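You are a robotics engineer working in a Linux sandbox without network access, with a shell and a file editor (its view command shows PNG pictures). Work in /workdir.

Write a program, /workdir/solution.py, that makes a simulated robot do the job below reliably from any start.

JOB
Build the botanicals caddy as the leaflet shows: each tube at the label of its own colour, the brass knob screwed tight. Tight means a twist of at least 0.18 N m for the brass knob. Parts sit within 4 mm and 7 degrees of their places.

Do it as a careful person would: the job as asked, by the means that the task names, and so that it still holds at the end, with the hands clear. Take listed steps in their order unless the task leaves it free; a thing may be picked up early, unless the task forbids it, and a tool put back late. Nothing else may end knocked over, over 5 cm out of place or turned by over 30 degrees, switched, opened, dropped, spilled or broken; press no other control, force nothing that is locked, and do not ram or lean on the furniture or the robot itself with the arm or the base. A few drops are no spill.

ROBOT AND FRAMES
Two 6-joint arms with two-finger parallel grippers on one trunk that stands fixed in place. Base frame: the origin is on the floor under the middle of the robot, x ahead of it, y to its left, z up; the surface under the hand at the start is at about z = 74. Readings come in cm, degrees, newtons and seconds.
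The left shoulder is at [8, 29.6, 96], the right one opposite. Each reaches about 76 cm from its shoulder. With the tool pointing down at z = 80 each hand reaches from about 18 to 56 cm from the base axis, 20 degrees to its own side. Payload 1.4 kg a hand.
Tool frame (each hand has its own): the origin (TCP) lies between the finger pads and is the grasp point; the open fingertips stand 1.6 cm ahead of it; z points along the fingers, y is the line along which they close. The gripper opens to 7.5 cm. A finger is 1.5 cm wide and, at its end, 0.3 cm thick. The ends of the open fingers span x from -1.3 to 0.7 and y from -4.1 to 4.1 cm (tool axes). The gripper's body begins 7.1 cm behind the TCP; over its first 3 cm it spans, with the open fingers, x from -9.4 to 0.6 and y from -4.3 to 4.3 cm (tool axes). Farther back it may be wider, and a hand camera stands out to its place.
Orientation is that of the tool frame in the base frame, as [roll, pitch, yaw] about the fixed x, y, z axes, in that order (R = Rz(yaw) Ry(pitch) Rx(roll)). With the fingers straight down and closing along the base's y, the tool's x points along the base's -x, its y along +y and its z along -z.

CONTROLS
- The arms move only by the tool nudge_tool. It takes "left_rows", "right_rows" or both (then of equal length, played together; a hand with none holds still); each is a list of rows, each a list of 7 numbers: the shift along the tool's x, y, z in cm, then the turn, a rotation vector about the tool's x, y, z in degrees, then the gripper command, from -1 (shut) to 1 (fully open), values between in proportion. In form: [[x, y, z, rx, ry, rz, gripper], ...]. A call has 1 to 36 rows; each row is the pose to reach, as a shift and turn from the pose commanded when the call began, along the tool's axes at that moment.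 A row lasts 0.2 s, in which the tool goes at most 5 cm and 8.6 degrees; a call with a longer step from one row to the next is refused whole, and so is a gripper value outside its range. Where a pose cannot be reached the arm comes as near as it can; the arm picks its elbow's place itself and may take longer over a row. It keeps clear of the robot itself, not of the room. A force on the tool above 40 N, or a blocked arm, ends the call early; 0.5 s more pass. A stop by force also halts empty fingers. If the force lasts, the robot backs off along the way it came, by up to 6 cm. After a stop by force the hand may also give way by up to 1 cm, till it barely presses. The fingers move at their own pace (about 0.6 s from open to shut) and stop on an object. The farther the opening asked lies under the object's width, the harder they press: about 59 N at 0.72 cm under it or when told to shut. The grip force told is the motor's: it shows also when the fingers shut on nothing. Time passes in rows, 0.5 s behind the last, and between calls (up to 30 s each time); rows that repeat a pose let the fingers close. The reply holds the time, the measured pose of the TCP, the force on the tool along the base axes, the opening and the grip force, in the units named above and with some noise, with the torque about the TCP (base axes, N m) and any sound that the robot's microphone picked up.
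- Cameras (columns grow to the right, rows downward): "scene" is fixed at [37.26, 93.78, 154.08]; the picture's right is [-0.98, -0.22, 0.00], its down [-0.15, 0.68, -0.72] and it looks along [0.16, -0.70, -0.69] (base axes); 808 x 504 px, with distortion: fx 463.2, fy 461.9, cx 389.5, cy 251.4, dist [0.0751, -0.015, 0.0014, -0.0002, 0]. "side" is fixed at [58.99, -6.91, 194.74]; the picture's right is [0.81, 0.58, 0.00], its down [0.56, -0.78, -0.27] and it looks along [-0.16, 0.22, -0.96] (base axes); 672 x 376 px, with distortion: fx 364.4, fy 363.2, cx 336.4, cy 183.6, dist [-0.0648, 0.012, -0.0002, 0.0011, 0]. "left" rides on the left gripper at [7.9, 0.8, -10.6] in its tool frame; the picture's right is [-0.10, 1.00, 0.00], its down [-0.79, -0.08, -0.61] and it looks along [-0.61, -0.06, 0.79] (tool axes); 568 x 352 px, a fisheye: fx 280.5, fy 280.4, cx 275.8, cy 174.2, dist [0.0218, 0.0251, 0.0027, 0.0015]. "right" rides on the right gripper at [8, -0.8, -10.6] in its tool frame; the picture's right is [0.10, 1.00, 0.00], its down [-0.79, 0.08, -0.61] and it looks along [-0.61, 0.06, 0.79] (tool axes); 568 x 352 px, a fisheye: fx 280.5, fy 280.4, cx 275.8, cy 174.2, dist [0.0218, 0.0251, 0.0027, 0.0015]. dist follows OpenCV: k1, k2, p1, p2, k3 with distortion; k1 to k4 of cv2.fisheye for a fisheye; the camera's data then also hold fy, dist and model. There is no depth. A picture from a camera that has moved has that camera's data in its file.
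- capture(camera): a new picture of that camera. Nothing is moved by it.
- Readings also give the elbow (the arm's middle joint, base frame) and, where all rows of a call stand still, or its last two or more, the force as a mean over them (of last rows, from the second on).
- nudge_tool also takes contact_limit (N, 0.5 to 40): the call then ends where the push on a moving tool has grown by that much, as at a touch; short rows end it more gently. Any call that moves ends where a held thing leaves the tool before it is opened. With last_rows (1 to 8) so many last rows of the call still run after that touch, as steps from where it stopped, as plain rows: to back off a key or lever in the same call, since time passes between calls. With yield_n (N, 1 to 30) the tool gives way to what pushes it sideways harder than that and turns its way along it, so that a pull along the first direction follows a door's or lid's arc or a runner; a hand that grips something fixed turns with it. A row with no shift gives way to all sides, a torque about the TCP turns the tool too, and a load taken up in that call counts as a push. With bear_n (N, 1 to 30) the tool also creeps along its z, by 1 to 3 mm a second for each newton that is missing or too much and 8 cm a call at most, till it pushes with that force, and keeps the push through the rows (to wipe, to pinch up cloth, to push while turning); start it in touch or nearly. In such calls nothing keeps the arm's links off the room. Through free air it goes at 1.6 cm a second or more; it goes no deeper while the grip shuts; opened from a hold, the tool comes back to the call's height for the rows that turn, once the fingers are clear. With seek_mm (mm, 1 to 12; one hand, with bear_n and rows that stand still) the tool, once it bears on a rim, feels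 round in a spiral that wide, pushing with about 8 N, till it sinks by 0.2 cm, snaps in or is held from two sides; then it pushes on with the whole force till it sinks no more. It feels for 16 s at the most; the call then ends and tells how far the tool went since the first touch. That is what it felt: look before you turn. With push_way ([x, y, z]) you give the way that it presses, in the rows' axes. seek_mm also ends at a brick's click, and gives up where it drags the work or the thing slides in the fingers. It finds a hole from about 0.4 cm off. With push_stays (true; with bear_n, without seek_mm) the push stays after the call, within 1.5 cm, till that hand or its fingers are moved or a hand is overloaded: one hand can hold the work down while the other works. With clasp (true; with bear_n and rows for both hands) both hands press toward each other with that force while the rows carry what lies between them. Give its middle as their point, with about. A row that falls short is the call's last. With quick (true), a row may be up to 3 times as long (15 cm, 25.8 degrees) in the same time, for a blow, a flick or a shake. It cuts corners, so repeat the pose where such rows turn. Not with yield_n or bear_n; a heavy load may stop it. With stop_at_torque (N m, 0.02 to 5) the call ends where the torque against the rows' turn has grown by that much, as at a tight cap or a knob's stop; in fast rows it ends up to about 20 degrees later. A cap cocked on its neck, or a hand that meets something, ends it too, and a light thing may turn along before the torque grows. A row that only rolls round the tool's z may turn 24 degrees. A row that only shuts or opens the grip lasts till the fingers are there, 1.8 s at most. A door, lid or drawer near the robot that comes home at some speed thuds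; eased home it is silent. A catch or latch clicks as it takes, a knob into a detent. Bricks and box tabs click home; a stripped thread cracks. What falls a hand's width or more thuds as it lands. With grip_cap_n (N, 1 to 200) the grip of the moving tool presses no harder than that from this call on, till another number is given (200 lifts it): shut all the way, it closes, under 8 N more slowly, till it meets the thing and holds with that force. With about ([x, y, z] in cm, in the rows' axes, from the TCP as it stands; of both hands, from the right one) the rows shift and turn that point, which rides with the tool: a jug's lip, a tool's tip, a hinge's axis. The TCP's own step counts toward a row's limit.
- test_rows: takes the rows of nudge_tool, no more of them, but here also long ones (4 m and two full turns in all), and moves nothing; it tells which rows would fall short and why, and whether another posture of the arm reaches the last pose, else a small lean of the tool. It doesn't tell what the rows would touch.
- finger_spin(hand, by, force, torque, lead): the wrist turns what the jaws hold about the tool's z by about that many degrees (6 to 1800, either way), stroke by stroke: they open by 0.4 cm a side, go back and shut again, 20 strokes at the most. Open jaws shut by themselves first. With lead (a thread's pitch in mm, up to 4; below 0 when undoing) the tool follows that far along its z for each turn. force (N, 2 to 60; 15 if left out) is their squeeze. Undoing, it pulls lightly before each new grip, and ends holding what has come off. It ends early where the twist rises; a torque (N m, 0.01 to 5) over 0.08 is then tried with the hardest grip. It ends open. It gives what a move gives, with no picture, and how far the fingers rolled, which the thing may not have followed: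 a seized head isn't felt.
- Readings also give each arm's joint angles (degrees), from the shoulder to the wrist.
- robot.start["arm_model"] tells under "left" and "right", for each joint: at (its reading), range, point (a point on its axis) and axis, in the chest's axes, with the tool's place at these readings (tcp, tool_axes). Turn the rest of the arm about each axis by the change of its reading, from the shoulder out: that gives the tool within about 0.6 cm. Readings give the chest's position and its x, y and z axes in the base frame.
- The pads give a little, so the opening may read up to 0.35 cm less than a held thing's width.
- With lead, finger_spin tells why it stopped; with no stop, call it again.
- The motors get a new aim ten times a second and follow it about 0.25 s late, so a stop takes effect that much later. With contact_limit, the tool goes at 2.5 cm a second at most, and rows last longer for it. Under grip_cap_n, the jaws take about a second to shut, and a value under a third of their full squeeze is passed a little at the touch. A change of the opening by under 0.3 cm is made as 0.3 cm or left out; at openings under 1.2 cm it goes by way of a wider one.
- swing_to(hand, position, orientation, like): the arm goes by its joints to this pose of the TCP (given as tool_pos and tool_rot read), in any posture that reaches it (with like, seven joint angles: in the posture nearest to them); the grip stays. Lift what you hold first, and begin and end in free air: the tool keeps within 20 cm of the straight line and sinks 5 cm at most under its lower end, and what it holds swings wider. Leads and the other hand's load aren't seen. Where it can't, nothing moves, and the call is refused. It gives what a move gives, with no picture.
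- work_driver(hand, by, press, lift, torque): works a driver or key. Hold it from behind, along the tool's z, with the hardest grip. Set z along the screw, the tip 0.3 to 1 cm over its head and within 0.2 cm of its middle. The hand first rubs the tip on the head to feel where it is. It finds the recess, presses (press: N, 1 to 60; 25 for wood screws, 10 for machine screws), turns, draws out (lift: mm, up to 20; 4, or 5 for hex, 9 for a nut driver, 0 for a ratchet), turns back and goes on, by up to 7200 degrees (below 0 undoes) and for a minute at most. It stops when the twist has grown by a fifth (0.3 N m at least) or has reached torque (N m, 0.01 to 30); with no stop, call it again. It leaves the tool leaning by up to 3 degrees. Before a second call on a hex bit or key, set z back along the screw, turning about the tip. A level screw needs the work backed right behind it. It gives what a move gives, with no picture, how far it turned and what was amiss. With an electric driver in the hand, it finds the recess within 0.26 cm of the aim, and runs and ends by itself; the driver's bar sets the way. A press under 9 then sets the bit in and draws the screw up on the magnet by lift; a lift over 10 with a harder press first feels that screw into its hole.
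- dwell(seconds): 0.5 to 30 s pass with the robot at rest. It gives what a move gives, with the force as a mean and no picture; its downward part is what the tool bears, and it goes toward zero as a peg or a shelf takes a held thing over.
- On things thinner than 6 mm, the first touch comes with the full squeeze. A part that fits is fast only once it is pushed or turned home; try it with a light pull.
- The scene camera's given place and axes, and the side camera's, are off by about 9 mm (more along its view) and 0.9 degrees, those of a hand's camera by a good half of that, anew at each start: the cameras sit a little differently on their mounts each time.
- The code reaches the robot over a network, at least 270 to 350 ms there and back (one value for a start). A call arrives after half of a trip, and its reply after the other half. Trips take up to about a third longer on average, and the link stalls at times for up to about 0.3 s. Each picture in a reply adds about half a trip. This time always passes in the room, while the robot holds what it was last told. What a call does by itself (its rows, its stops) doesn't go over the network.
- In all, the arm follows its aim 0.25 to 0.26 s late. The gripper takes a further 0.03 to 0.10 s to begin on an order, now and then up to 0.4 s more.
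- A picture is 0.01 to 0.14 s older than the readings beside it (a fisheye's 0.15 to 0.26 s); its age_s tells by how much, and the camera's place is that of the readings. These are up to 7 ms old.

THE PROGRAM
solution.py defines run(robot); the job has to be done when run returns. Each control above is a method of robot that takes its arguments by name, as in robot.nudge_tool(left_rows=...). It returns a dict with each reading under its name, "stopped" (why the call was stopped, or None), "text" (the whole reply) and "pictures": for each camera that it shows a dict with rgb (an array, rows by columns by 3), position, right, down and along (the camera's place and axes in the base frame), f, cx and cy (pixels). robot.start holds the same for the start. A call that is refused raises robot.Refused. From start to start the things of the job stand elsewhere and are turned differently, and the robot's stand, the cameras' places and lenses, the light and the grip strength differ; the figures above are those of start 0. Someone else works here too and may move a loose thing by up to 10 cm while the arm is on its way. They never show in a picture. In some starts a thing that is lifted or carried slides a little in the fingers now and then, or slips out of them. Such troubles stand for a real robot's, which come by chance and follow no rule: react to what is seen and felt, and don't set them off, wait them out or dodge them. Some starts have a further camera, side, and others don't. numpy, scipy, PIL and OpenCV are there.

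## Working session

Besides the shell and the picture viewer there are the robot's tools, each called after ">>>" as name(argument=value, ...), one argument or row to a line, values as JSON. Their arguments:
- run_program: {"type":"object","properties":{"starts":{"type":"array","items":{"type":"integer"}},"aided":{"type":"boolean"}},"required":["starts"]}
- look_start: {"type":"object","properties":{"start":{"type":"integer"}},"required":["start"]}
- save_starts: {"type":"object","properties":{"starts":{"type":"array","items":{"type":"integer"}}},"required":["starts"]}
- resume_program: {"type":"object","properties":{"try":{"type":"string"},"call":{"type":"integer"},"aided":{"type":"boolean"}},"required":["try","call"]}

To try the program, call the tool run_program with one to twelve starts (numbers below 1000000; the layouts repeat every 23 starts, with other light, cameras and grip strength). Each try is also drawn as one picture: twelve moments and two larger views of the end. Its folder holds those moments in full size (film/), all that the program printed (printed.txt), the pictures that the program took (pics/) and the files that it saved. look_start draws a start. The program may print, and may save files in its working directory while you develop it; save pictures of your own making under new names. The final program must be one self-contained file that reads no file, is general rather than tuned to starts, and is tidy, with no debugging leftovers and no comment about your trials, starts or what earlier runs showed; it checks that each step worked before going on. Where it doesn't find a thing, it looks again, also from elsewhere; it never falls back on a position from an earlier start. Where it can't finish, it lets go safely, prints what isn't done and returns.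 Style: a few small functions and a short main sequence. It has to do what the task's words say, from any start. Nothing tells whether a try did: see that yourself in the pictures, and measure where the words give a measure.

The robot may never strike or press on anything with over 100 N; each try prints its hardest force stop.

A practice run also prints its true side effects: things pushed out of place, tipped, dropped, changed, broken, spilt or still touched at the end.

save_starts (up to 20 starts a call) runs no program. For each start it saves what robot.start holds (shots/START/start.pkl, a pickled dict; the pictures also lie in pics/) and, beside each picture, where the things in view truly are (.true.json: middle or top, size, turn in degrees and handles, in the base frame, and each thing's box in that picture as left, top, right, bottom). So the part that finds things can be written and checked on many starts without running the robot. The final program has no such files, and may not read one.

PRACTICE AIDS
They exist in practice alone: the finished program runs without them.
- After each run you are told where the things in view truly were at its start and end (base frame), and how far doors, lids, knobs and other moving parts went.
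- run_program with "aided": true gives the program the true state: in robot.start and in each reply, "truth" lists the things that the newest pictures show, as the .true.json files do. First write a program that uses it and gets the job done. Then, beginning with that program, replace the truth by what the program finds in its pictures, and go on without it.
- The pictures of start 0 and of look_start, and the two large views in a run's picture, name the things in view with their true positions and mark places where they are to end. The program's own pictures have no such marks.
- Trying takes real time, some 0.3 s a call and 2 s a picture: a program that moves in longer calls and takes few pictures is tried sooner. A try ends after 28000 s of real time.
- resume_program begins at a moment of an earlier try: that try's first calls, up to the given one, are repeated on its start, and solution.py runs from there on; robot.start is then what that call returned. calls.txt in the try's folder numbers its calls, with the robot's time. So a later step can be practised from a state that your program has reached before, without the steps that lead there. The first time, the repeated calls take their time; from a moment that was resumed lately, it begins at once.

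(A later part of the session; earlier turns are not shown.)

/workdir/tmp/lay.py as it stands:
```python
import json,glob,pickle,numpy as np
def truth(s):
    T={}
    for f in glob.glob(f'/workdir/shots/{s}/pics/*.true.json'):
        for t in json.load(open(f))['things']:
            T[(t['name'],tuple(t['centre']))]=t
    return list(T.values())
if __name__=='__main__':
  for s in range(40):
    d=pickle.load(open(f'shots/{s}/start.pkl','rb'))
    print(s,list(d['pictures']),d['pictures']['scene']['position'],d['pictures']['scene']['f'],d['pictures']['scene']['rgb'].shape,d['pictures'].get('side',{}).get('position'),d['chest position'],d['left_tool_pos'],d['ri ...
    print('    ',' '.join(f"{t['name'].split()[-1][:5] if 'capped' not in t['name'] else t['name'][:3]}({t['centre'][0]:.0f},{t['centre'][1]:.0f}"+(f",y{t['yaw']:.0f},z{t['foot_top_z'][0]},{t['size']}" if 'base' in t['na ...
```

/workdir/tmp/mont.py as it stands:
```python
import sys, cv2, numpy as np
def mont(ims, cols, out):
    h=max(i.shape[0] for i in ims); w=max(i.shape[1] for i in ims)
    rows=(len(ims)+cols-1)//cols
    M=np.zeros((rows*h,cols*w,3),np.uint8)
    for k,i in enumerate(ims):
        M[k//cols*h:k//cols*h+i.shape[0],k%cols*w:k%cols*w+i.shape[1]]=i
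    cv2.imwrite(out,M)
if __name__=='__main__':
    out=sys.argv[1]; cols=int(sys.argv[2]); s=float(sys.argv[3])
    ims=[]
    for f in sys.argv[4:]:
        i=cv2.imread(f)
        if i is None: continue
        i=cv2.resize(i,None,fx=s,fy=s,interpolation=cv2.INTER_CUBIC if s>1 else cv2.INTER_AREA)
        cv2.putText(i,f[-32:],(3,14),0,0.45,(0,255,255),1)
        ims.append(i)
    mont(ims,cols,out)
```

View /workdir/tmp/a.png

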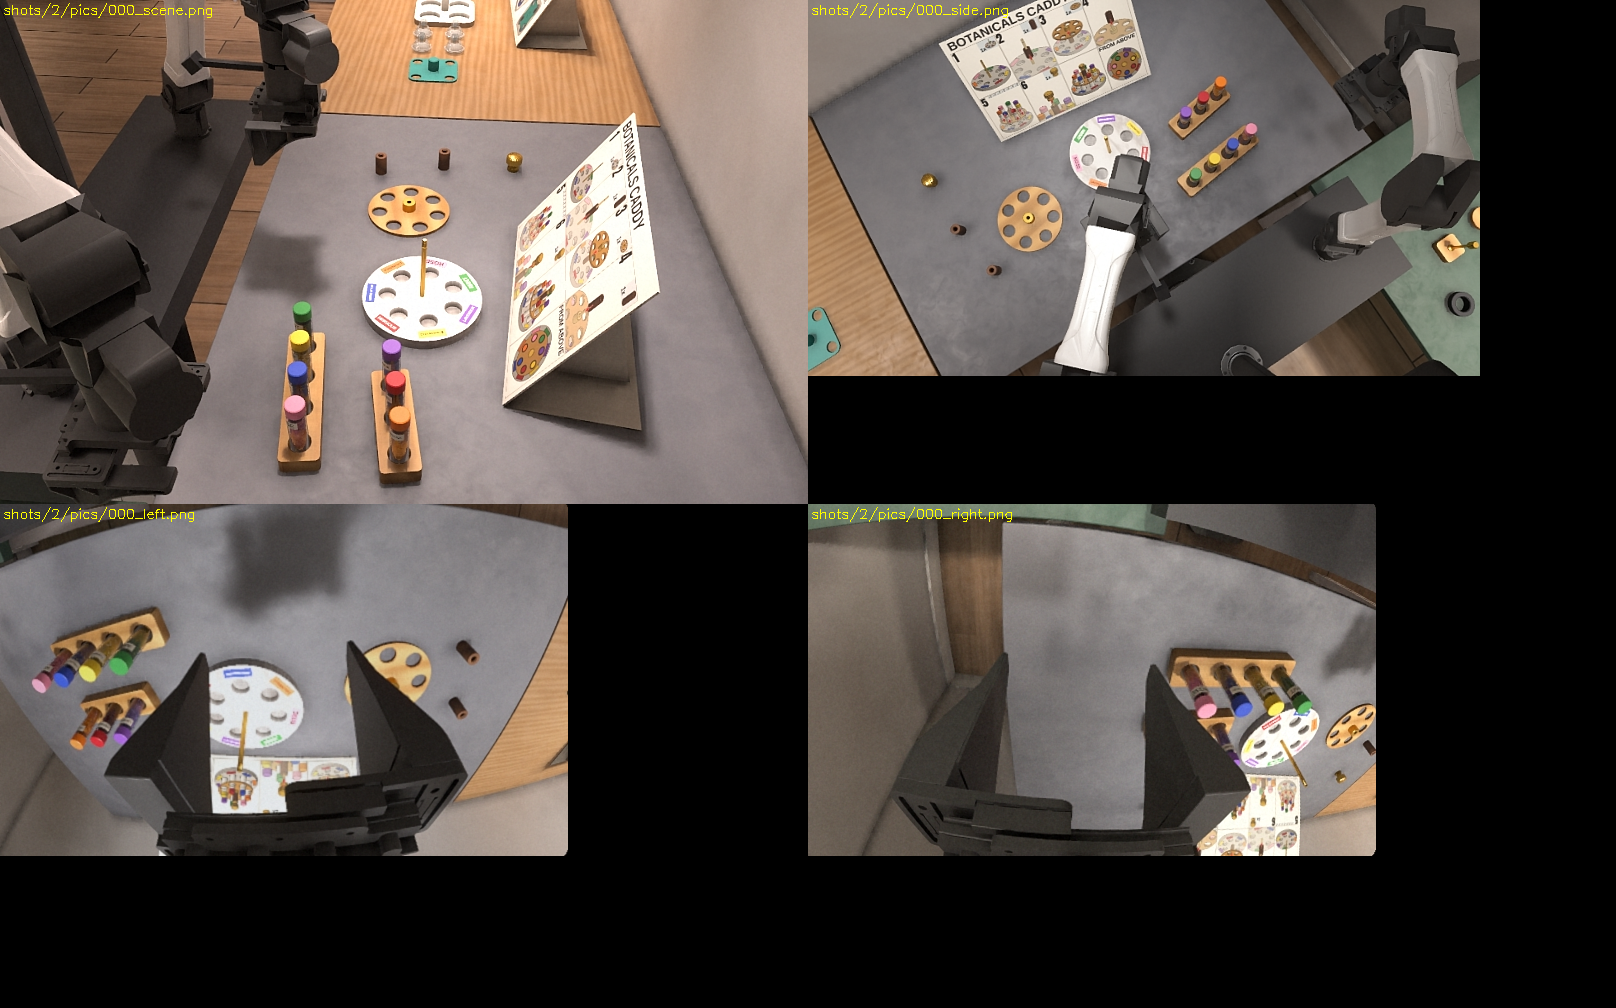

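```bash
cd /workdir; R=runs/006_start2/pics; S=runs/004_start1/pics; python3 tmp/mont.py tmp/a.png 3 1 $R/006_left.png $R/012_left.png $R/015_left.png $R/091_left.png $R/096_left.png $R/099_left.png $(ls $R/*left.png | sed -n '68p;72p;100p') $S/062_right.png $S/066_right.png $S/074_right.png
```

```text
(no output)
```

View /workdir/tmp/a.png

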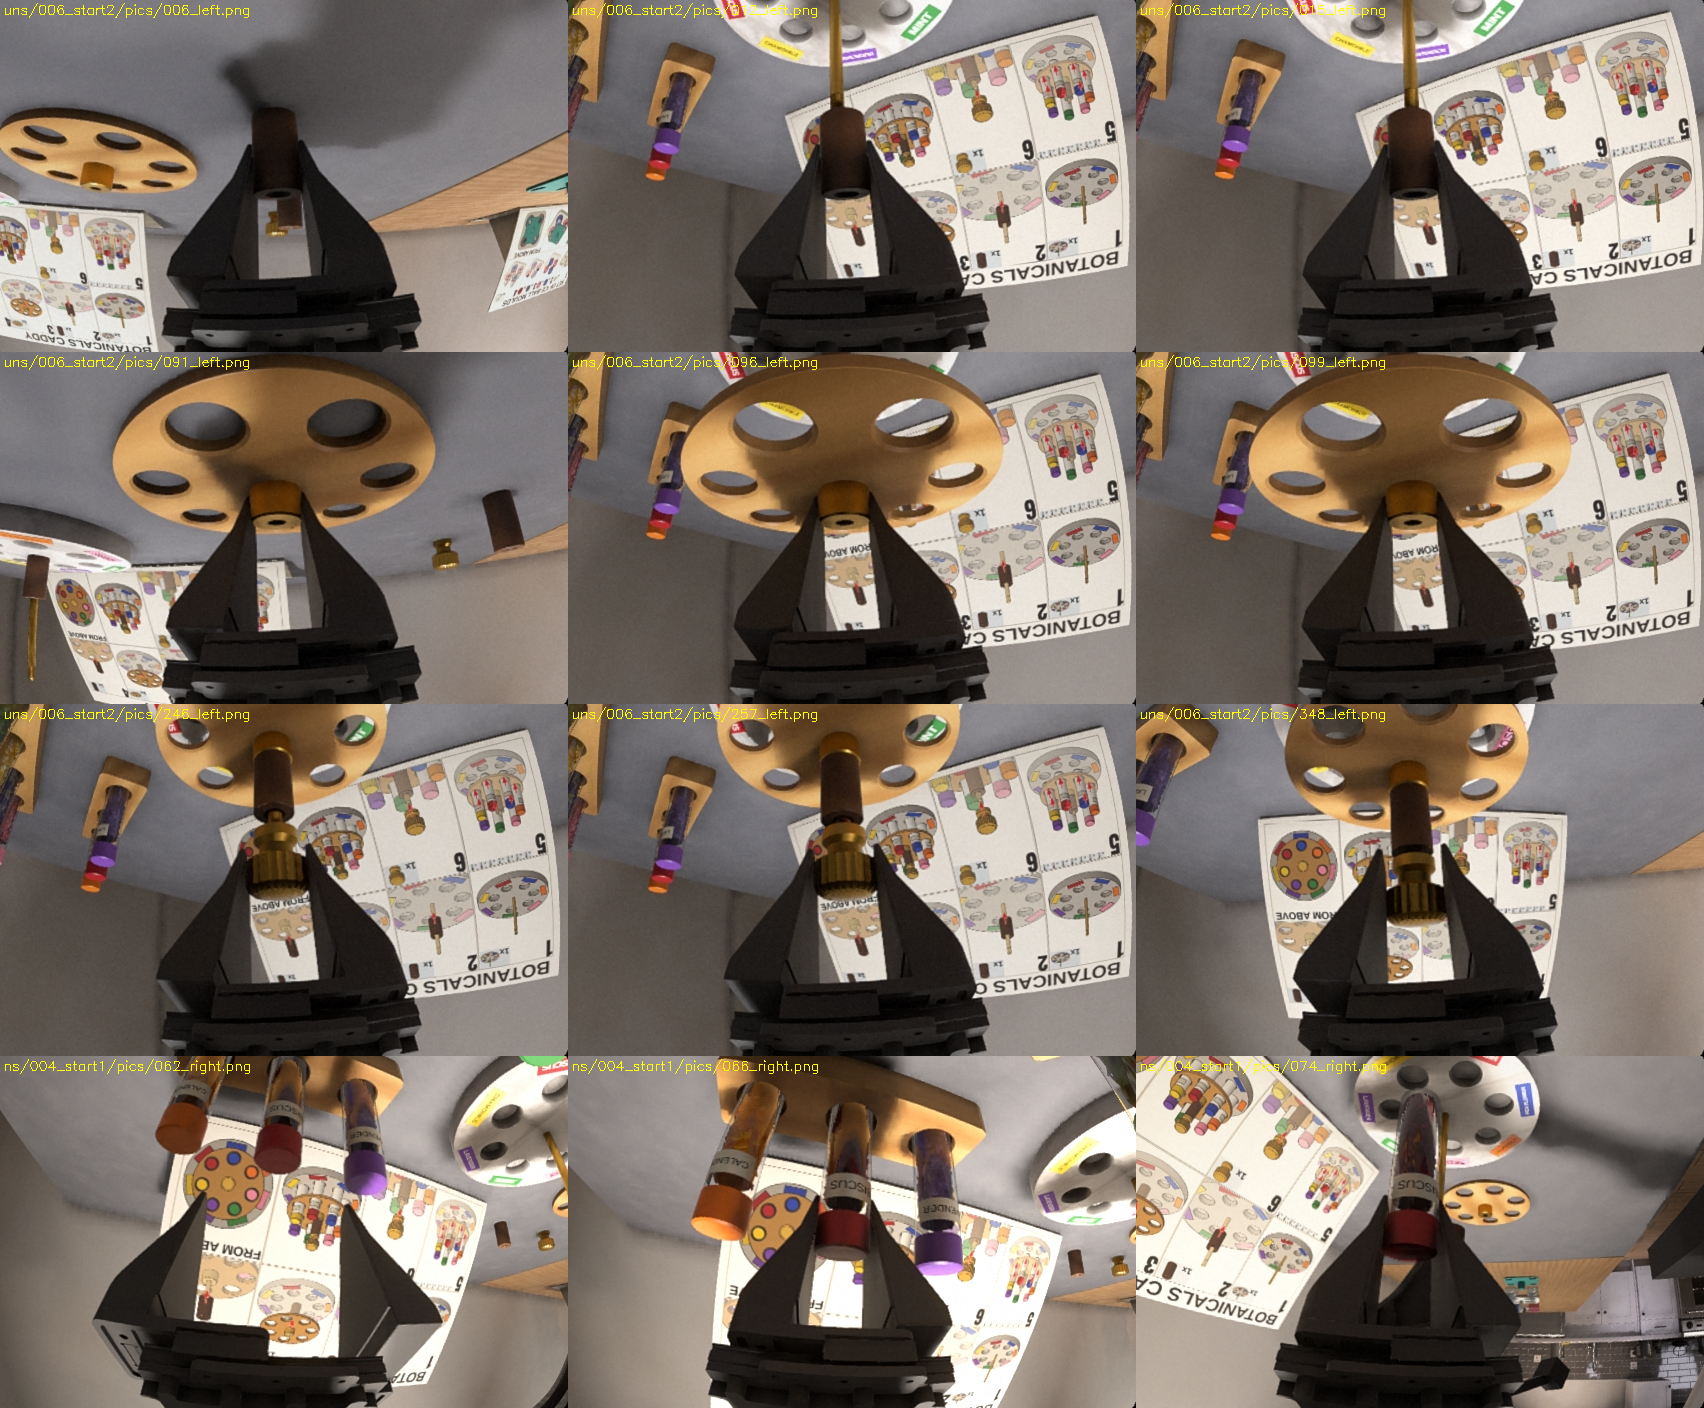

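```bash
mkdir -p /workdir/src && cd /workdir && cat > src/a_geometry.py <<'EOF'
"""Build the botanicals caddy: sleeve, guide plate, sleeve, seven tubes, brass knob.

One Kalman filter holds the errors of the arms, the cameras and the parts' places. It is fed
by fitting the parts' outlines to the pictures, and every move is aimed through it.
Lengths are in cm, angles in degrees, and poses are 4x4 matrices.
"""
from collections import namedtuple

import cv2
import numpy as np
from numpy.linalg import inv, norm
from scipy.spatial import ConvexHull
from scipy.spatial.transform import Rotation

X, Y, Z = range(3)
TABLE = 74.0

# A part is a stack of drums (radius, bottom, top) on its own z axis, some with a ring of holes.
# The drum numbered `painted` carries its colour; `grip` is the height at which it is held.
Shape = namedtuple("Shape", "drums hole painted grip")
BASE = Shape([(10.0, 0, 2.0), (0.4, 2.0, 14.2)], 1.45, 0, None)
PLATE = Shape([(7.98, 0, 0.6), (1.25, 0.6, 2.4)], 1.47, 0, 2.5)
SLEEVE = Shape([(1.2, 0, 4.2)], 0, 0, 3.2)
TUBE = Shape([(1.15, 0, 8.9), (1.3, 8.9, 10.5)], 0, 1, 9.7)
KNOB = Shape([(1.15, 0, 0.6), (0.8, 0.6, 1.7), (1.6, 1.7, 3.4)], 0, 2, 2.7)
LABELS = ("blue", "red", "yellow", "purple", "green", "pink", "orange")
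SECTOR = 360 / len(LABELS)
RING = 5.8
WELLS = RING * np.exp(1j * np.radians(SECTOR * np.arange(len(LABELS))))


# ---------------------------------------------------------------- geometry

def shift(x=0.0, y=0.0, z=0.0):
    pose = np.eye(4)
    pose[:3, 3] = x, y, z
    return pose


def turn(axis, angle):
    pose, i, j = np.eye(4), (axis + 1) % 3, (axis + 2) % 3
    pose[i, i] = pose[j, j] = np.cos(np.radians(angle))
    pose[j, i] = np.sin(np.radians(angle))
    pose[i, j] = -pose[j, i]
    return pose


def to_pose(step):
    """The pose for six numbers: a shift and a rotation vector."""
    pose = shift(*step[:3])
    pose[:3, :3] = cv2.Rodrigues(np.radians(step[3:]))[0]
    return pose


def to_step(pose):
    return np.r_[pose[:3, 3], Rotation.from_matrix(pose[:3, :3]).as_rotvec(degrees=True)]


def carry(pose, points):
    return np.asarray(points) @ pose[:3, :3].T + pose[:3, 3]


def bearing(vector):
    return np.degrees(np.arctan2(vector[Y], vector[X]))


def flat(points):
    """The first two coordinates as complex numbers."""
    return points[..., X] + 1j * points[..., Y]


def raised(spots, height):
    return np.stack([spots.real, spots.imag, np.zeros(spots.shape) + height], -1)


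def circle(radius, height, centre=0j):
    """Rows of point and tangent along a level circle."""
    count = int(16 + 7 * radius)
    spokes = np.exp(2j * np.pi * np.arange(count) / count)
    return np.c_[raised(centre + radius * spokes, height), raised(1j * spokes, 0)]


def line(start, end, spacing=0.4):
    """Rows of point and tangent along a straight line."""
    way = np.subtract(end, start)
    count = int(norm(way) / spacing) + 1
    points = start + np.outer((np.arange(count) + 0.5) / count, way)
    return np.c_[points, np.tile(way / norm(way), (count, 1))]


EOF
python3 - <<'EOF'
import sys; sys.path.insert(0,'/workdir/tmp')
from lay import *
for s in (1,24,2,25):
    d=pickle.load(open(f'/workdir/shots/{s}/start.pkl','rb'))
    print(s,d['chest position'],d['left_tool_pos'],[(t['name'][:12],t['centre'],t['yaw']) for t in sorted(truth(s),key=lambda t:t['name']) if 'base' in t['name'] or 'knob' in t['name']])
print(sorted((t['name'],t['size'],t['foot_top_z']) for t in truth(2)))
EOF
python3 - <<'EOF'
import cv2,sys
sys.path.insert(0,'/workdir/tmp')
from mont import mont
def c(f,x0,y0,x1,y1,s): return cv2.resize(cv2.imread('/workdir/runs/'+f)[y0:y1,x0:x1][::-1,::-1],None,fx=s,fy=s,interpolation=cv2.INTER_CUBIC)
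mont([c('006_start2/pics/091_left.png',105,5,285,185,3),c('006_start2/pics/246_left.png',220,80,328,200,4.5),c('004_start1/pics/066_right.png',230,35,410,225,2.85)],3,'/workdir/tmp/a.png')
EOF
```

```text
1 [0.01, 0.01, 95.98] [26.17, 8.45, 99.79] [('brass knob', [63.0, 37.2, 75.8], 131.0), ('marble caddy', [48.1, 4.8, 81.1], -90.0)]
24 [0.0, -0.0, 96.0] [31.27, 11.46, 96.12] [('brass knob', [63.0, 37.2, 75.8], 131.0), ('marble caddy', [48.1, 4.8, 81.1], -90.0)]
2 [0.0, -0.0, 96.02] [26.92, 5.27, 100.01] [('brass knob', [69.9, 39.9, 75.8], 51.0), ('marble caddy', [52.3, -1.7, 81.1], -90.0)]
25 [-0.01, -0.0, 96.0] [28.26, 43.2, 95.89] [('brass knob', [69.9, 39.9, 75.8], 51.0), ('marble caddy', [52.3, -1.7, 81.1], -90.0)]
[('bamboo guide plate', [16.0, 15.9, 2.4], [74.0, 76.4]), ('bamboo tube holder', [16.8, 5.6, 2.6], [74.0, 76.6]), ('bamboo tube holder', [22.4, 5.6, 2.6], [74.0, 76.6]), ('bamboo valve holder', [5.5, 5.5, 2.2], [74.0, 76.2]), ('blue-capped pea flower tube', [2.6, 2.6, 10.5], [74.6, 85.1]), ('brass knob', [3.2, 3.2, 3.6], [74.0, 77.5]), ('green-capped mint tube', [2.6, 2.6, 10.5], [74.6, 85.1]), ('marble caddy base', [19.9, 19.9, 14.2], [74.0, 88.2]), ('orange-capped calendula tube', [2.6, 2.6, 10.5], [74.6, 85.1]), ('pink-capped rose tube', [2.6, 2.6, 10.5], [74.6, 85.1]), ('purple-capped lavender tube', [2.6, 2.6, 10.5], [74.6, 85.1]), ('red-capped hibiscus tube', [2.6, 2.6, 10.5], [74.6, 85.1]), ('walnut sleeve', [2.4, 2.4, 4.2], [74.0, 78.2]), ('walnut sleeve', [2.4, 2.4, 4.2], [74.0, 78.2]), ('yellow-capped chamomile tube', [2.6, 2.6, 10.5], [74.6, 85.1])]
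```

View /workdir/tmp/a.png

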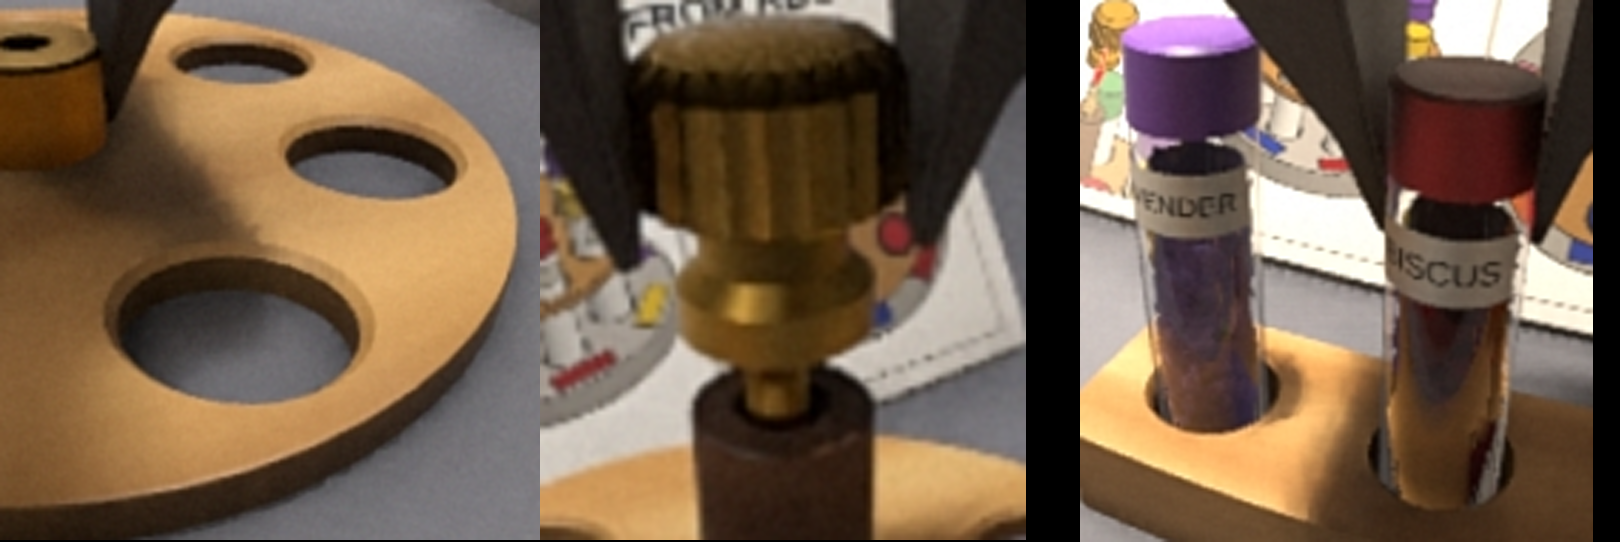

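```bash
cd /workdir; ls src; wc -l src/*
```

```text
a_geometry.py
90 src/a_geometry.py
```

```bash
cd /workdir && cat > src/b_model.py <<'EOF'
# ---------------------------------------------------------------- what is known

class Belief:
    """Mean and covariance of all the small unknown errors."""

    def __init__(self):
        self.mean, self.cov = np.zeros(0), np.zeros((0, 0))

    def add(self, sigma):
        slot = len(self.mean) + np.arange(len(sigma))
        self.mean, self.cov = np.pad(self.mean, (0, len(slot))), np.pad(self.cov, (0, len(slot)))
        self.fade(slot, 0, sigma)
        return slot

    def fade(self, slot, keep, sigma):
        """Keep a share of these errors and add fresh doubt to them."""
        scale = np.ones(len(self.mean))
        scale[slot] = keep
        self.mean, self.cov = self.mean * scale, self.cov * np.outer(scale, scale)
        self.cov[slot, slot] += np.square(sigma)


class Frame:
    """A pose, free or riding on a parent, that is known up to an error in the belief."""

    def __init__(self, belief, anchor=None, sigma=np.zeros(6), parent=None):
        self.belief, self.anchor, self.parent = belief, anchor, parent
        self.slot = belief.add(sigma)

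    def put(self, anchor, sigma=np.zeros(6), parent=None):
        self.anchor, self.parent = anchor, parent
        self.belief.fade(self.slot, 0, sigma)

    def doubt(self, sigma):
        self.belief.fade(self.slot, 1, sigma)

    def slots(self):
        return np.r_[self.slot, self.parent.slots()] if self.parent else self.slot

    def pose(self, errors=None):
        errors = self.belief.mean if errors is None else errors
        own = self.anchor @ to_pose(errors[self.slot])
        return self.parent.pose(errors) @ own if self.parent else own


class Part(Frame):
    def __init__(self, belief, name, shape, colour):
        super().__init__(belief)
        self.name, self.shape, self.colour = name, shape, colour

    def outline(self, eye):
        """The part's edges for an eye at this place, all in the part's own axes."""
        edges = []
        for radius, bottom, top in self.shape.drums:
            edges += [circle(radius, bottom), circle(radius - 0.03, top)]
            graze = np.arccos(min(radius / abs(flat(eye)), 1))
            for spot in radius * np.exp(1j * (np.angle(flat(eye)) + np.array([graze, -graze]))):
                edges.append(line(raised(spot, bottom), raised(spot, top)))
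        top = self.shape.drums[0][2]
        for well in WELLS if self.shape.hole else ():
            edges.append(circle(self.shape.hole, top - 0.1, well))
            if self.shape is PLATE:
                edges.append(circle(self.shape.hole, 0, well))
            else:
                label = raised(np.array([7.8 - 2.2j, 9.3 - 2.2j, 9.3 + 2.2j, 7.8 + 2.2j]) * well / RING, top)
                edges += [line(label[k - 1], label[k], 0.7) for k in range(4)]
        return np.vstack(edges)

    def hides(self, eye, points):
        """Which of the points lie behind this part."""
        local = inv(self.pose())
        points = carry(local, points)
        rays = carry(local, eye) - points + 1e-9
        start, way = flat(points), flat(rays)
        hidden = np.zeros(len(points), bool)
        for radius, bottom, top in self.shape.drums:
            span = np.sort([(z - points[:, Z]) / rays[:, Z] for z in (bottom + 0.02, top - 0.11)], 0).clip(0, 1)
            hit = (span[1] > span[0]) & (abs(start + way * np.clip(-(start / way).real, *span)) < radius - 0.05)
            if radius > RING:
                ends = (start + way * span)[..., None]
                hit &= ~(abs(ends - WELLS) < self.shape.hole + 0.03).all(0).any(1)
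            hidden |= hit
        return hidden

    def skin(self):
        """Points all over the part, to keep the hands away from."""
        rings = [circle(radius, z)[:, :3] for outer, bottom, top in self.shape.drums
                 for radius in np.arange(outer, 0, -2.0)
                 for z in np.linspace(top, bottom, int((top - bottom) / 1.2) + 1)]
        return carry(self.pose(), np.vstack(rings)[::3])


class Fingers(Frame):
    """The fingers' edges, which tell how a hand's camera sits on its mount."""
    EDGES = ([(-0.644, 0, 1.4), (-1.266, 0, 0.7), (-1.876, 0, 0), (-2.834, 0, -1.5), (-4.158, 0, -3.5)],
             [(0.6, 0.239, 1.3), (0.6, 0.466, 0), (0.6, 0.699, -1.3), (0.6, 1.408, -3), (0.6, 2.076, -4.6)],
             [(0.449, 0.05, 1.6), (0.449, 0.25, 1.6)])

    def outline(self, _eye):
        chains = [np.add(chain, (0, self.parent.width / 2, 0)) * (1, side, 1)
                  for chain in self.EDGES for side in (1, -1)]
        return np.vstack([line(a, b, 0.15) for chain in chains for a, b in zip(chain, chain[1:])])


EOF
cat > src/c_arm.py <<'EOF'
# ---------------------------------------------------------------- the arms

LINKS = ((Z, shift(2, 0, 0)), (Y, shift(z=26.4)), (Y, shift(z=25.22)),
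         (Y, shift(z=7.4)), (X, shift()), (Z, shift(4.4, 0, 16.65)))
JOINT_RANGE = np.array([(-140, -80, 14, -70, -82, -112), (140, 112, 150, 97, 82, 112)])
FRICTION = np.array([0.3, 0.7, 0.55, 0.4, 0.35, 0.25])
# How far a joint may be from its reading: a fixed offset, a share of its angle, sag per
# metre of lever, play with its last direction, and a rest that changes from pose to pose.
JOINT_DOUBT = np.array([(1.0, 1.0, 1.0, 1.8, 1.8, 2.8), (0.3, 0.4, 0.4, 0.5, 0.5, 0.5),
                        (0.0, 3.0, 3.0, 5.0, 5.0, 5.0), (0.2, 0.05, 0.05, 0.08, 0.15, 0.15),
                        (0.05, 0.05, 0.05, 0.12, 0.12, 0.12)])


def box(xs, ys, zs):
    return [(x, y, z) for x in xs for y in ys for z in zs]


def hand_blocks(width):
    """Corners of convex blocks that cover a hand: finger ends and roots, body, wrist, camera."""
    tip, waist = box((0.6, -0.6), (0, 0.3), [1.6]), box((0.6, -2.9), (0, 0.7), [-1.3])
    end = tip + box([-1.9], (0, 0.3), [0]) + waist
    root = waist + box((0.6, -3.0), (0, 2.8), [-6.3]) + box((0.6, -6.6), (0, 1.0), [-7.1])
    fingers = [np.add(block, (0, width / 2, 0)) * (1, side, 1) for block in (end, root) for side in (1, -1)]
    return fingers + [np.array(block) for block in (
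        box((-9.4, 0.8), (-4.5, 4.5), (-7.1, -13)), box((-8.5, 0.5), (-5, 5), (-13, -26)),
        box((0, 9.5), (-2.5, 2.5), (-9.3, -12.3)))]


def hand_faces(width):
    return [ConvexHull(block).equations for block in hand_blocks(width)]


class Arm:
    def __init__(self, robot, side, belief):
        self.robot, self.side, self.belief = robot, side, belief
        self.outward = 1 if side == "left" else -1
        self.shoulder = np.add(robot.start["chest position"], (6, 30 * self.outward, 0))
        self.slot = belief.add(JOINT_DOUBT.ravel())
        self.joints, self.way = None, np.zeros(6)
        self.lag = np.array([-FRICTION, FRICTION])
        self.read(robot.start)
        self.command, self.opening = self.joints, self.width

    def chain(self, joints):
        poses = [shift(*self.shoulder)]
        for (axis, link), angle in zip(LINKS, joints):
            poses.append(poses[-1] @ turn(axis, angle) @ link)
        return poses

    def inverse(self, pose):
        """The joint angles at which a faultless arm has its tool at this pose."""
        wrist = (pose @ inv(LINKS[5][1]))[:3, 3] - self.shoulder
        plane = turn(Z, -bearing(wrist))[:3, :3]
        wrist, axes = plane @ wrist, plane @ pose[:3, :3]
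        pitch = np.arctan2(axes[X, Z], axes[Z, Z]) % (2 * np.pi)
        upper, fore, last = (link[Z, 3] for _, link in LINKS[1:4])
        reach = wrist[Z] + 1j * (wrist[X] - LINKS[0][1][X, 3]) - last * np.exp(1j * pitch)
        elbow = np.arccos(np.clip((abs(reach) ** 2 - upper ** 2 - fore ** 2) / (2 * upper * fore), -1, 1))
        lean = np.angle(reach / (upper + fore * np.exp(1j * elbow)))
        return np.degrees([np.arctan2(plane[X, Y], plane[X, X]), lean, elbow, pitch - lean - elbow,
                           -np.arcsin(axes[Y, Z].clip(-1, 1)), np.arctan2(axes[Y, X], axes[Y, Y])])

    def read(self, reply):
        pose = shift(*reply[self.side + "_tool_pos"])
        pose[:3, :3] = Rotation.from_euler("xyz", reply[self.side + "_tool_rot"], degrees=True).as_matrix()
        joints = self.inverse(pose)
        if self.joints is not None:
            moved = joints - self.joints
            self.way = np.clip(self.way + moved / 0.2, -1, 1)
            keep = np.exp(-norm(moved) / 40)
            self.belief.fade(self.slot[-6:], keep, JOINT_DOUBT[-1] * np.sqrt(1 - keep ** 2))
        self.joints, self.width, self.reply = joints, reply[self.side + "_width"], reply
        poses = self.chain(joints)
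        weight = carry(poses[-1], (-3, 0, -10))
        self.levers = np.array([np.cross(weight - pose[:3, 3], (0, 0, -0.01)) @ pose[:3, axis]
                                for pose, (axis, _) in zip(poses, LINKS)])

    def slots(self):
        return self.slot

    def faults(self, errors):
        """By how much the joints truly stand off their readings."""
        causes = [np.ones(6), np.radians(self.joints - (0, 40, 90, 20, 0, 0)),
                  self.levers - (0, 0.35, 0.2, 0, 0, 0), self.way, np.ones(6)]
        return (errors[self.slot].reshape(-1, 6) * causes).sum(0)

    def pose(self, errors=None):
        return self.chain(self.joints + self.faults(self.belief.mean if errors is None else errors))[-1]

    def hides(self, eye, points):
        """Which of the points lie behind this hand, leaving out its camera."""
        local = inv(self.pose())
        points, eye = carry(local, points), carry(local, eye)
        hidden = np.zeros(len(points), bool)
        for faces in hand_faces(self.width)[:-1]:
            gap = points @ faces[:, :3].T + faces[:, 3] - 0.15
            rate = (eye - points) @ faces[:, :3].T + 1e-9
            enter = np.where(rate < 0, -gap / rate, 0).max(1)
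            hidden |= enter < np.where(rate > 0, -gap / rate, 1).min(1)
        return hidden


EOF
cat > src/d_vision.py <<'EOF'
# ---------------------------------------------------------------- seeing

def sample(field, pixels):
    pixels = np.atleast_2d(pixels).astype(np.complex64)
    return cv2.remap(field, pixels.real.copy(), pixels.imag.copy(), cv2.INTER_LINEAR)


def jacobian(pose_of, errors, slots):
    """How a pose moves, in its own axes, with each of the errors."""
    back, columns = inv(pose_of(errors)), np.zeros((6, len(errors)))
    for index in slots:
        nudged = errors.copy()
        nudged[index] += 1e-3
        change = back @ pose_of(nudged) * 1e3
        columns[:, index] = *change[:3, 3], *np.degrees(change[(2, 0, 1), (1, 2, 0)])
    return columns


class View:
    """One picture. Pixels are complex numbers: column + 1j * row."""

    def __init__(self, camera, picture):
        self.camera, self.lens = camera, picture
        self.image = cv2.GaussianBlur(np.asarray(picture["rgb"], np.float32), (0, 0), 0.6)
        slope = (cv2.Sobel(self.image, -1, 1, 0) + 1j * cv2.Sobel(self.image, -1, 0, 1)) / 8
        tensor = (slope ** 2).sum(2)
        tensor /= abs(tensor) + 12 + 4 * np.median(abs(tensor))
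        self.grain = np.dstack([tensor.real, tensor.imag])

    def project(self, points):
        """Pixels of points given in the camera's axes."""
        lens, k, spot = self.lens, np.r_[self.lens.get("dist", ()), np.zeros(5)], flat(points) + 1e-9
        angle = np.arctan2(abs(spot), points[..., Z])
        if lens.get("model") == "fisheye":
            spot *= angle * np.polyval([*k[3::-1], 1], np.minimum(angle, 1.3) ** 2) / abs(spot)
        else:
            spot *= np.tan(np.minimum(angle, 1.4)) / abs(spot)
            square, skew = np.minimum(abs(spot) ** 2, 2), k[3] + 1j * k[2]
            spot = spot * (np.polyval([k[4], k[1], k[0], 1], square) + 2 * (spot * skew.conjugate()).real) + skew * square
        return spot.real * lens["f"] + lens["cx"] + 1j * (spot.imag * lens.get("fy", lens["f"]) + lens["cy"])

    def shows(self, pixels):
        rows, columns = self.image.shape[:2]
        return (abs(pixels.real - columns / 2) < columns / 2 - 5) & (abs(pixels.imag - rows / 2) < rows / 2 - 5)

    def trace(self, pose, outline):
        """An outline's pixels, their normals, and how they move with the six steps of its pose."""
        points, axes = outline[:, :3], np.eye(3)
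        ways = [outline[:, 3:], *axes, *(np.radians(np.cross(axis, points)) for axis in axes)]
        pixels = self.project(carry(pose, points))
        along, *motion = [(self.project(carry(pose, points + 0.01 * way)) - pixels) * 100 for way in ways]
        return pixels, 1j * np.exp(1j * np.angle(along)), np.array(motion).T

    def match(self, pixels, normals, blur=0.5):
        """How well the picture's edges run along these pixels, from -1 to 1."""
        grain = sample(cv2.GaussianBlur(self.grain, (0, 0), blur), pixels)
        return (flat(grain) / normals ** 2).real.mean(1)

    def search(self, pose, outline, spread):
        """The step of the pose, within its spread, that best lays the outline on edges."""
        pixels, normals, motion = self.trace(pose, outline[::len(outline) // 200 + 1])
        root = np.linalg.cholesky(spread)
        motion = motion @ root
        sizes, modes = np.linalg.eigh((motion.conj().T @ motion).real / len(pixels))
        sizes, chance, best = np.sqrt(abs(sizes) + 1e-6), np.random.default_rng(0), np.zeros((1, 6))
        radius = 1.4 * sizes.max()
        while radius > 0.6:
            count = 4000 if radius > 6 else 800
            tries = best[np.arange(count) % len(best)]
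            tries[len(best):] += chance.normal(size=(count - len(best), 6)) * np.minimum(radius / sizes, 1.4) @ modes.T
            blur = max(radius / 7, 0.7)
            score = self.match(pixels + tries @ motion.T, normals, blur) * np.hypot(1, blur)
            best = tries[np.argsort(0.006 * (tries ** 2).sum(1) - score)[:40]]
            radius *= 0.55
        return root @ best[0]

    def edges(self, pixels, normals, reach):
        """How far along each normal the next clear edge lies, and whether there is one."""
        steps = np.arange(-reach - 1, reach + 1.1, 0.25)
        strip = sample(self.image, pixels[:, None] + normals[:, None] * steps)
        slope, steps = norm(strip[:, 6:] - strip[:, :-6], axis=2), steps[4:-4]
        before, here, after = slope[:, :-2], slope[:, 1:-1], slope[:, 2:]
        peaks = np.where((here >= before) & (here > after) & (here > 7), here / (1 + (2 * steps / reach) ** 2), 0)
        pick = np.arange(len(pixels)), peaks.argmax(1)
        fine = (before - after)[pick] / np.minimum((before - 2 * here + after)[pick], -1e-6) / 8
        return steps[pick[1]] + fine.clip(-0.2, 0.2), peaks[pick] > 0


EOF
cat > src/e_world.py <<'EOF'
class World:
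    """The arms, cameras and parts, and the looking that keeps the belief about them true."""

    def __init__(self, robot):
        self.robot, self.belief = robot, Belief()
        self.arms = {side: Arm(robot, side, self.belief) for side in ("left", "right")}
        self.cameras = {}
        for name, picture in robot.start["pictures"].items():
            pose, arm = shift(*picture["position"]), self.arms.get(name)
            axes = np.transpose([picture["right"], picture["down"], picture["along"]])
            pose[:3, :3] = Rotation.from_matrix(axes).as_matrix()
            if arm:
                self.cameras[name] = Frame(self.belief, inv(arm.pose()) @ pose, np.full(6, 0.5), arm)
            else:
                self.cameras[name] = Frame(self.belief, pose, (0.9, 0.9, 1.5, 0.8, 0.8, 0.8))
        self.base = Part(self.belief, "base", BASE, "marble")
        self.plate = Part(self.belief, "guide plate", PLATE, "bamboo")
        self.sleeves = [Part(self.belief, name, SLEEVE, "walnut") for name in ("lower sleeve", "upper sleeve")]
        self.tubes = [Part(self.belief, colour + " tube", TUBE, colour) for colour in LABELS]
        self.knob = Part(self.belief, "knob", KNOB, "brass")
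        self.parts = [self.base, self.plate, *self.tubes, *self.sleeves, self.knob]

    def known(self):
        return [part for part in self.parts if part.anchor is not None]

    def capture(self, *names):
        return [View(self.cameras[name], self.robot.capture(camera=name)["pictures"][name]) for name in names]

    def in_sight(self, view, points):
        camera = view.camera.pose()
        clear = view.shows(view.project(carry(inv(camera), points)))
        for thing in [*self.arms.values(), *self.known()]:
            clear[clear] = ~thing.hides(camera[:3, 3], points[clear])
        return clear

    def outline(self, view, part):
        outline = part.outline((inv(part.pose()) @ view.camera.pose())[:3, 3])
        if isinstance(part, Fingers):
            return outline
        return outline[self.in_sight(view, carry(part.pose(), outline[:, :3]))]

    def fit(self, view, part, least=0.3):
        """Fit the part to the view and tell how well it matches (None: it is out of sight).

        The belief takes the fit in only where the match is at least `least`.
        """
        def relative(errors):
            return inv(view.camera.pose(errors)) @ part.pose(errors)

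        belief, slots = self.belief, np.setxor1d(view.camera.slots(), part.slots())
        prior = belief.mean
        for reach in (None, 2.5, 2.0, 1.5):
            outline, pose = self.outline(view, part), relative(belief.mean)
            if len(outline) < 15:
                belief.mean = prior
                return None
            effect = jacobian(relative, belief.mean, slots)
            gain = belief.cov @ effect.T
            spread = effect @ gain + 1e-8 * np.eye(6)
            if reach is None:
                belief.mean = prior + gain @ np.linalg.solve(spread, view.search(pose, outline, spread))
                continue
            pixels, normals, motion = view.trace(pose, outline)
            offsets, found = view.edges(pixels, normals, reach)
            slopes, scale = (motion / normals[:, None]).real, abs(motion[:, :3]).mean()
            share = min(scale / 25, 25 / len(outline)) / (0.3 + 0.015 * scale) ** 2
            weighted = slopes.T * share * found / (1 + (2.5 * offsets / reach) ** 2)
            damping = inv(np.eye(6) + weighted @ slopes @ spread)
            pull = damping @ weighted @ (offsets + slopes @ effect @ (belief.mean - prior))
            belief.mean = prior + gain @ pull
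        match = view.match(pixels, normals)[0] - 0.004 * pull @ spread @ pull
        if match >= least:
            cov = belief.cov - gain @ damping @ weighted @ slopes @ gain.T
            belief.cov = (cov + cov.T) / 2
        else:
            belief.mean = prior
        return match

EOF
cat > tmp/off.py <<'EOF'
"""offline helpers"""
import glob,sys,pickle,json,time,types
sys.path.insert(0,'/workdir/tmp')
import numpy as np,cv2
cv2.setNumThreads(1)
from lay import truth
from mont import mont
np.set_printoptions(suppress=True,precision=2,linewidth=190)
src=''.join(open(f).read() for f in sorted(glob.glob('/workdir/src/[a-y]_*.py')))
open('/workdir/tmp/core.py','w').write(src)
import core
from core import *
class Still:
    def __init__(s,n): s.start=pickle.load(open(f'/workdir/shots/{n}/start.pkl','rb'))
    def capture(s,camera): return s.start
def true_pose(part,T,near=None):
    key={'base':'caddy base','guide plate':'guide plate','knob':'brass knob'}.get(part.name) or ('walnut sleeve' if 'sleeve' in part.name else part.colour+'-capped')
    c=sorted([t for t in T if key in t['name']],key=lambda t:t['centre'][0])
    if not c: return None
    t=c[-1] if 'upper' in part.name else c[0]
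    if near is not None: t=min(c,key=lambda t:norm(np.subtract(t['centre'],near)))
    return shift(*t['centre'][:2],t['foot_top_z'][0])@turn(Z,t['yaw']-90)
def overlay(w,v,parts,s=2,crop=None):
    im=cv2.resize(v.lens['rgb'][...,::-1],None,fx=s,fy=s,interpolation=cv2.INTER_CUBIC);A=[]
    for p in parts:
        if p.anchor is None: continue
        o=w.outline(v,p);px=v.project(carry(inv(v.camera.pose())@p.pose(),o[:,:3]));A+=list(px)
        for u in px: cv2.circle(im,(int((u.real+.5)*s),int((u.imag+.5)*s)),1 if s>=2 else 0,(0,255,0),-1)
    if crop:
        c=np.mean(A) if A else 100+100j
        im=cv2.getRectSubPix(im,(crop,crop),(float(c.real*s),float(c.imag*s)))
    return im
EOF
cat > tmp/t1.py <<'EOF'
from off import *
out=[];ims=[]
for n in range(40):
    r=Still(n);w=World(r);T=truth(n);V=dict(zip(w.cameras,w.capture(*w.cameras)));t0=time.time()
    for p in w.parts:
        tp=true_pose(p,T)
        if tp is not None:p.put(tp,(.05,.05,.03,.1,.1,.5))
    q={}
    for h,a in w.arms.items(): q[h,'f']=w.fit(V[h],Fingers(w.belief,np.eye(4),parent=a))
    for k,v in V.items():
        for p in w.known(): q[k,p.name]=w.fit(v,p)
    if n<6:
        for k in V: print(n,k,' '.join('  - ' if x is None else '%4.2f'%x for (c,_),x in q.items() if c==k),round(time.time()-t0,1))
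    out.append((n,w.belief.mean,q))
    if n==3: ims=[overlay(w,v,w.parts,1.5 if k in w.arms else 1) for k,v in V.items()]
pickle.dump(out,open('t1.pkl','wb'));mont(ims,2,'a.png')
EOF
cd tmp && time OMP_NUM_THREADS=1 python3 t1.py
```

```text
0 scene 0.80 0.92 0.02 0.50 0.27 0.52 0.46 -0.04 0.56 0.80 0.79 0.57 1.7
0 right 0.84 0.74   -  0.49   -  0.56 0.32 0.56   -    -    -    -  0.29 1.7
0 left 0.91 0.78 0.79 0.43 0.71 0.50   -  0.51 0.42 0.45 0.87 0.82 0.53 1.7
0 side 0.68 0.84 0.73 0.58 0.56 0.87 0.53 0.60 0.45 0.51 0.54 0.84 1.7
1 scene 0.80 0.88 0.49 0.64 0.48 0.58 0.51 0.43 0.71 0.80 0.80 0.77 1.8
1 right 0.95 0.81 0.78 0.72 0.55 0.66 0.52 0.62 0.68 0.60   -  0.74 0.42 1.8
1 left 0.92 0.63 0.86 0.49   -  0.47   -  0.31 0.48   -  0.86   -    -  1.8
1 side 0.72 0.81 0.36 0.40 0.33 0.40 0.36 0.27 0.39 0.82 0.68 0.45 1.8
2 scene 0.79 0.81 0.65 0.70 0.64 0.69 0.64 0.58 0.70 0.79 0.77 0.53 1.8
2 right 0.79 0.74 0.68 0.72   -  0.67 0.31 0.56 0.62   -    -  0.68 0.30 1.8
2 left 0.95 0.75 0.86 0.60 0.53 0.53 0.49 0.53 0.58 0.58 0.81 0.79   -  1.8
2 side 0.74 0.91 0.68 0.58 0.53 0.64 0.62 0.49 0.63 0.60 0.71 0.78 1.8
3 scene 0.84 0.87 0.66 0.66 0.65 0.62 0.67 0.63 0.68 0.78 0.81 0.64 1.5
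3 right 0.86 0.70 0.74 0.62   -  0.65   -  0.61 0.60   -    -  0.65 0.34 1.5
3 left 0.91 0.73 0.87   -  0.45   -  0.45 -0.09   -  0.38 0.84 0.75   -  1.5
3 side 0.82 0.91 0.68 0.60 0.53 0.67 0.59 0.53 0.61 0.61 0.73 0.87 1.5
4 scene 0.82 0.84 0.66 0.66 0.65 0.64 0.70 0.61 0.55 0.76 0.82 0.53 1.3
4 right 0.78 0.72 0.75 0.46   -  0.48   -  0.46   -    -    -  0.66   -  1.3
4 left 0.96 0.77 0.85   -    -    -  0.16   -    -    -  0.81   -  0.72 1.3
4 side 0.70 0.90 0.68 0.59 0.49 0.61 0.42 0.47 0.55 0.59 0.55 0.81 1.3
5 scene 0.87 0.81 0.61 0.68 0.60 0.68 0.59 0.54 0.70 0.80 0.71 0.55 1.6
5 right 0.82 0.72 0.60 0.70   -  0.65   -  0.58 0.60 0.58   -  0.63 0.37 1.6
5 left 0.94 0.82 0.86   -  0.46 0.25 0.72 0.57   -  0.49 0.84 0.45 0.57 1.6
5 side 0.76 0.87 0.51 0.58 0.51 0.57 0.53 0.42 0.50 0.33 -0.05 0.82 1.6
real	1m15.668s
user	1m12.342s
sys	0m1.557s
```

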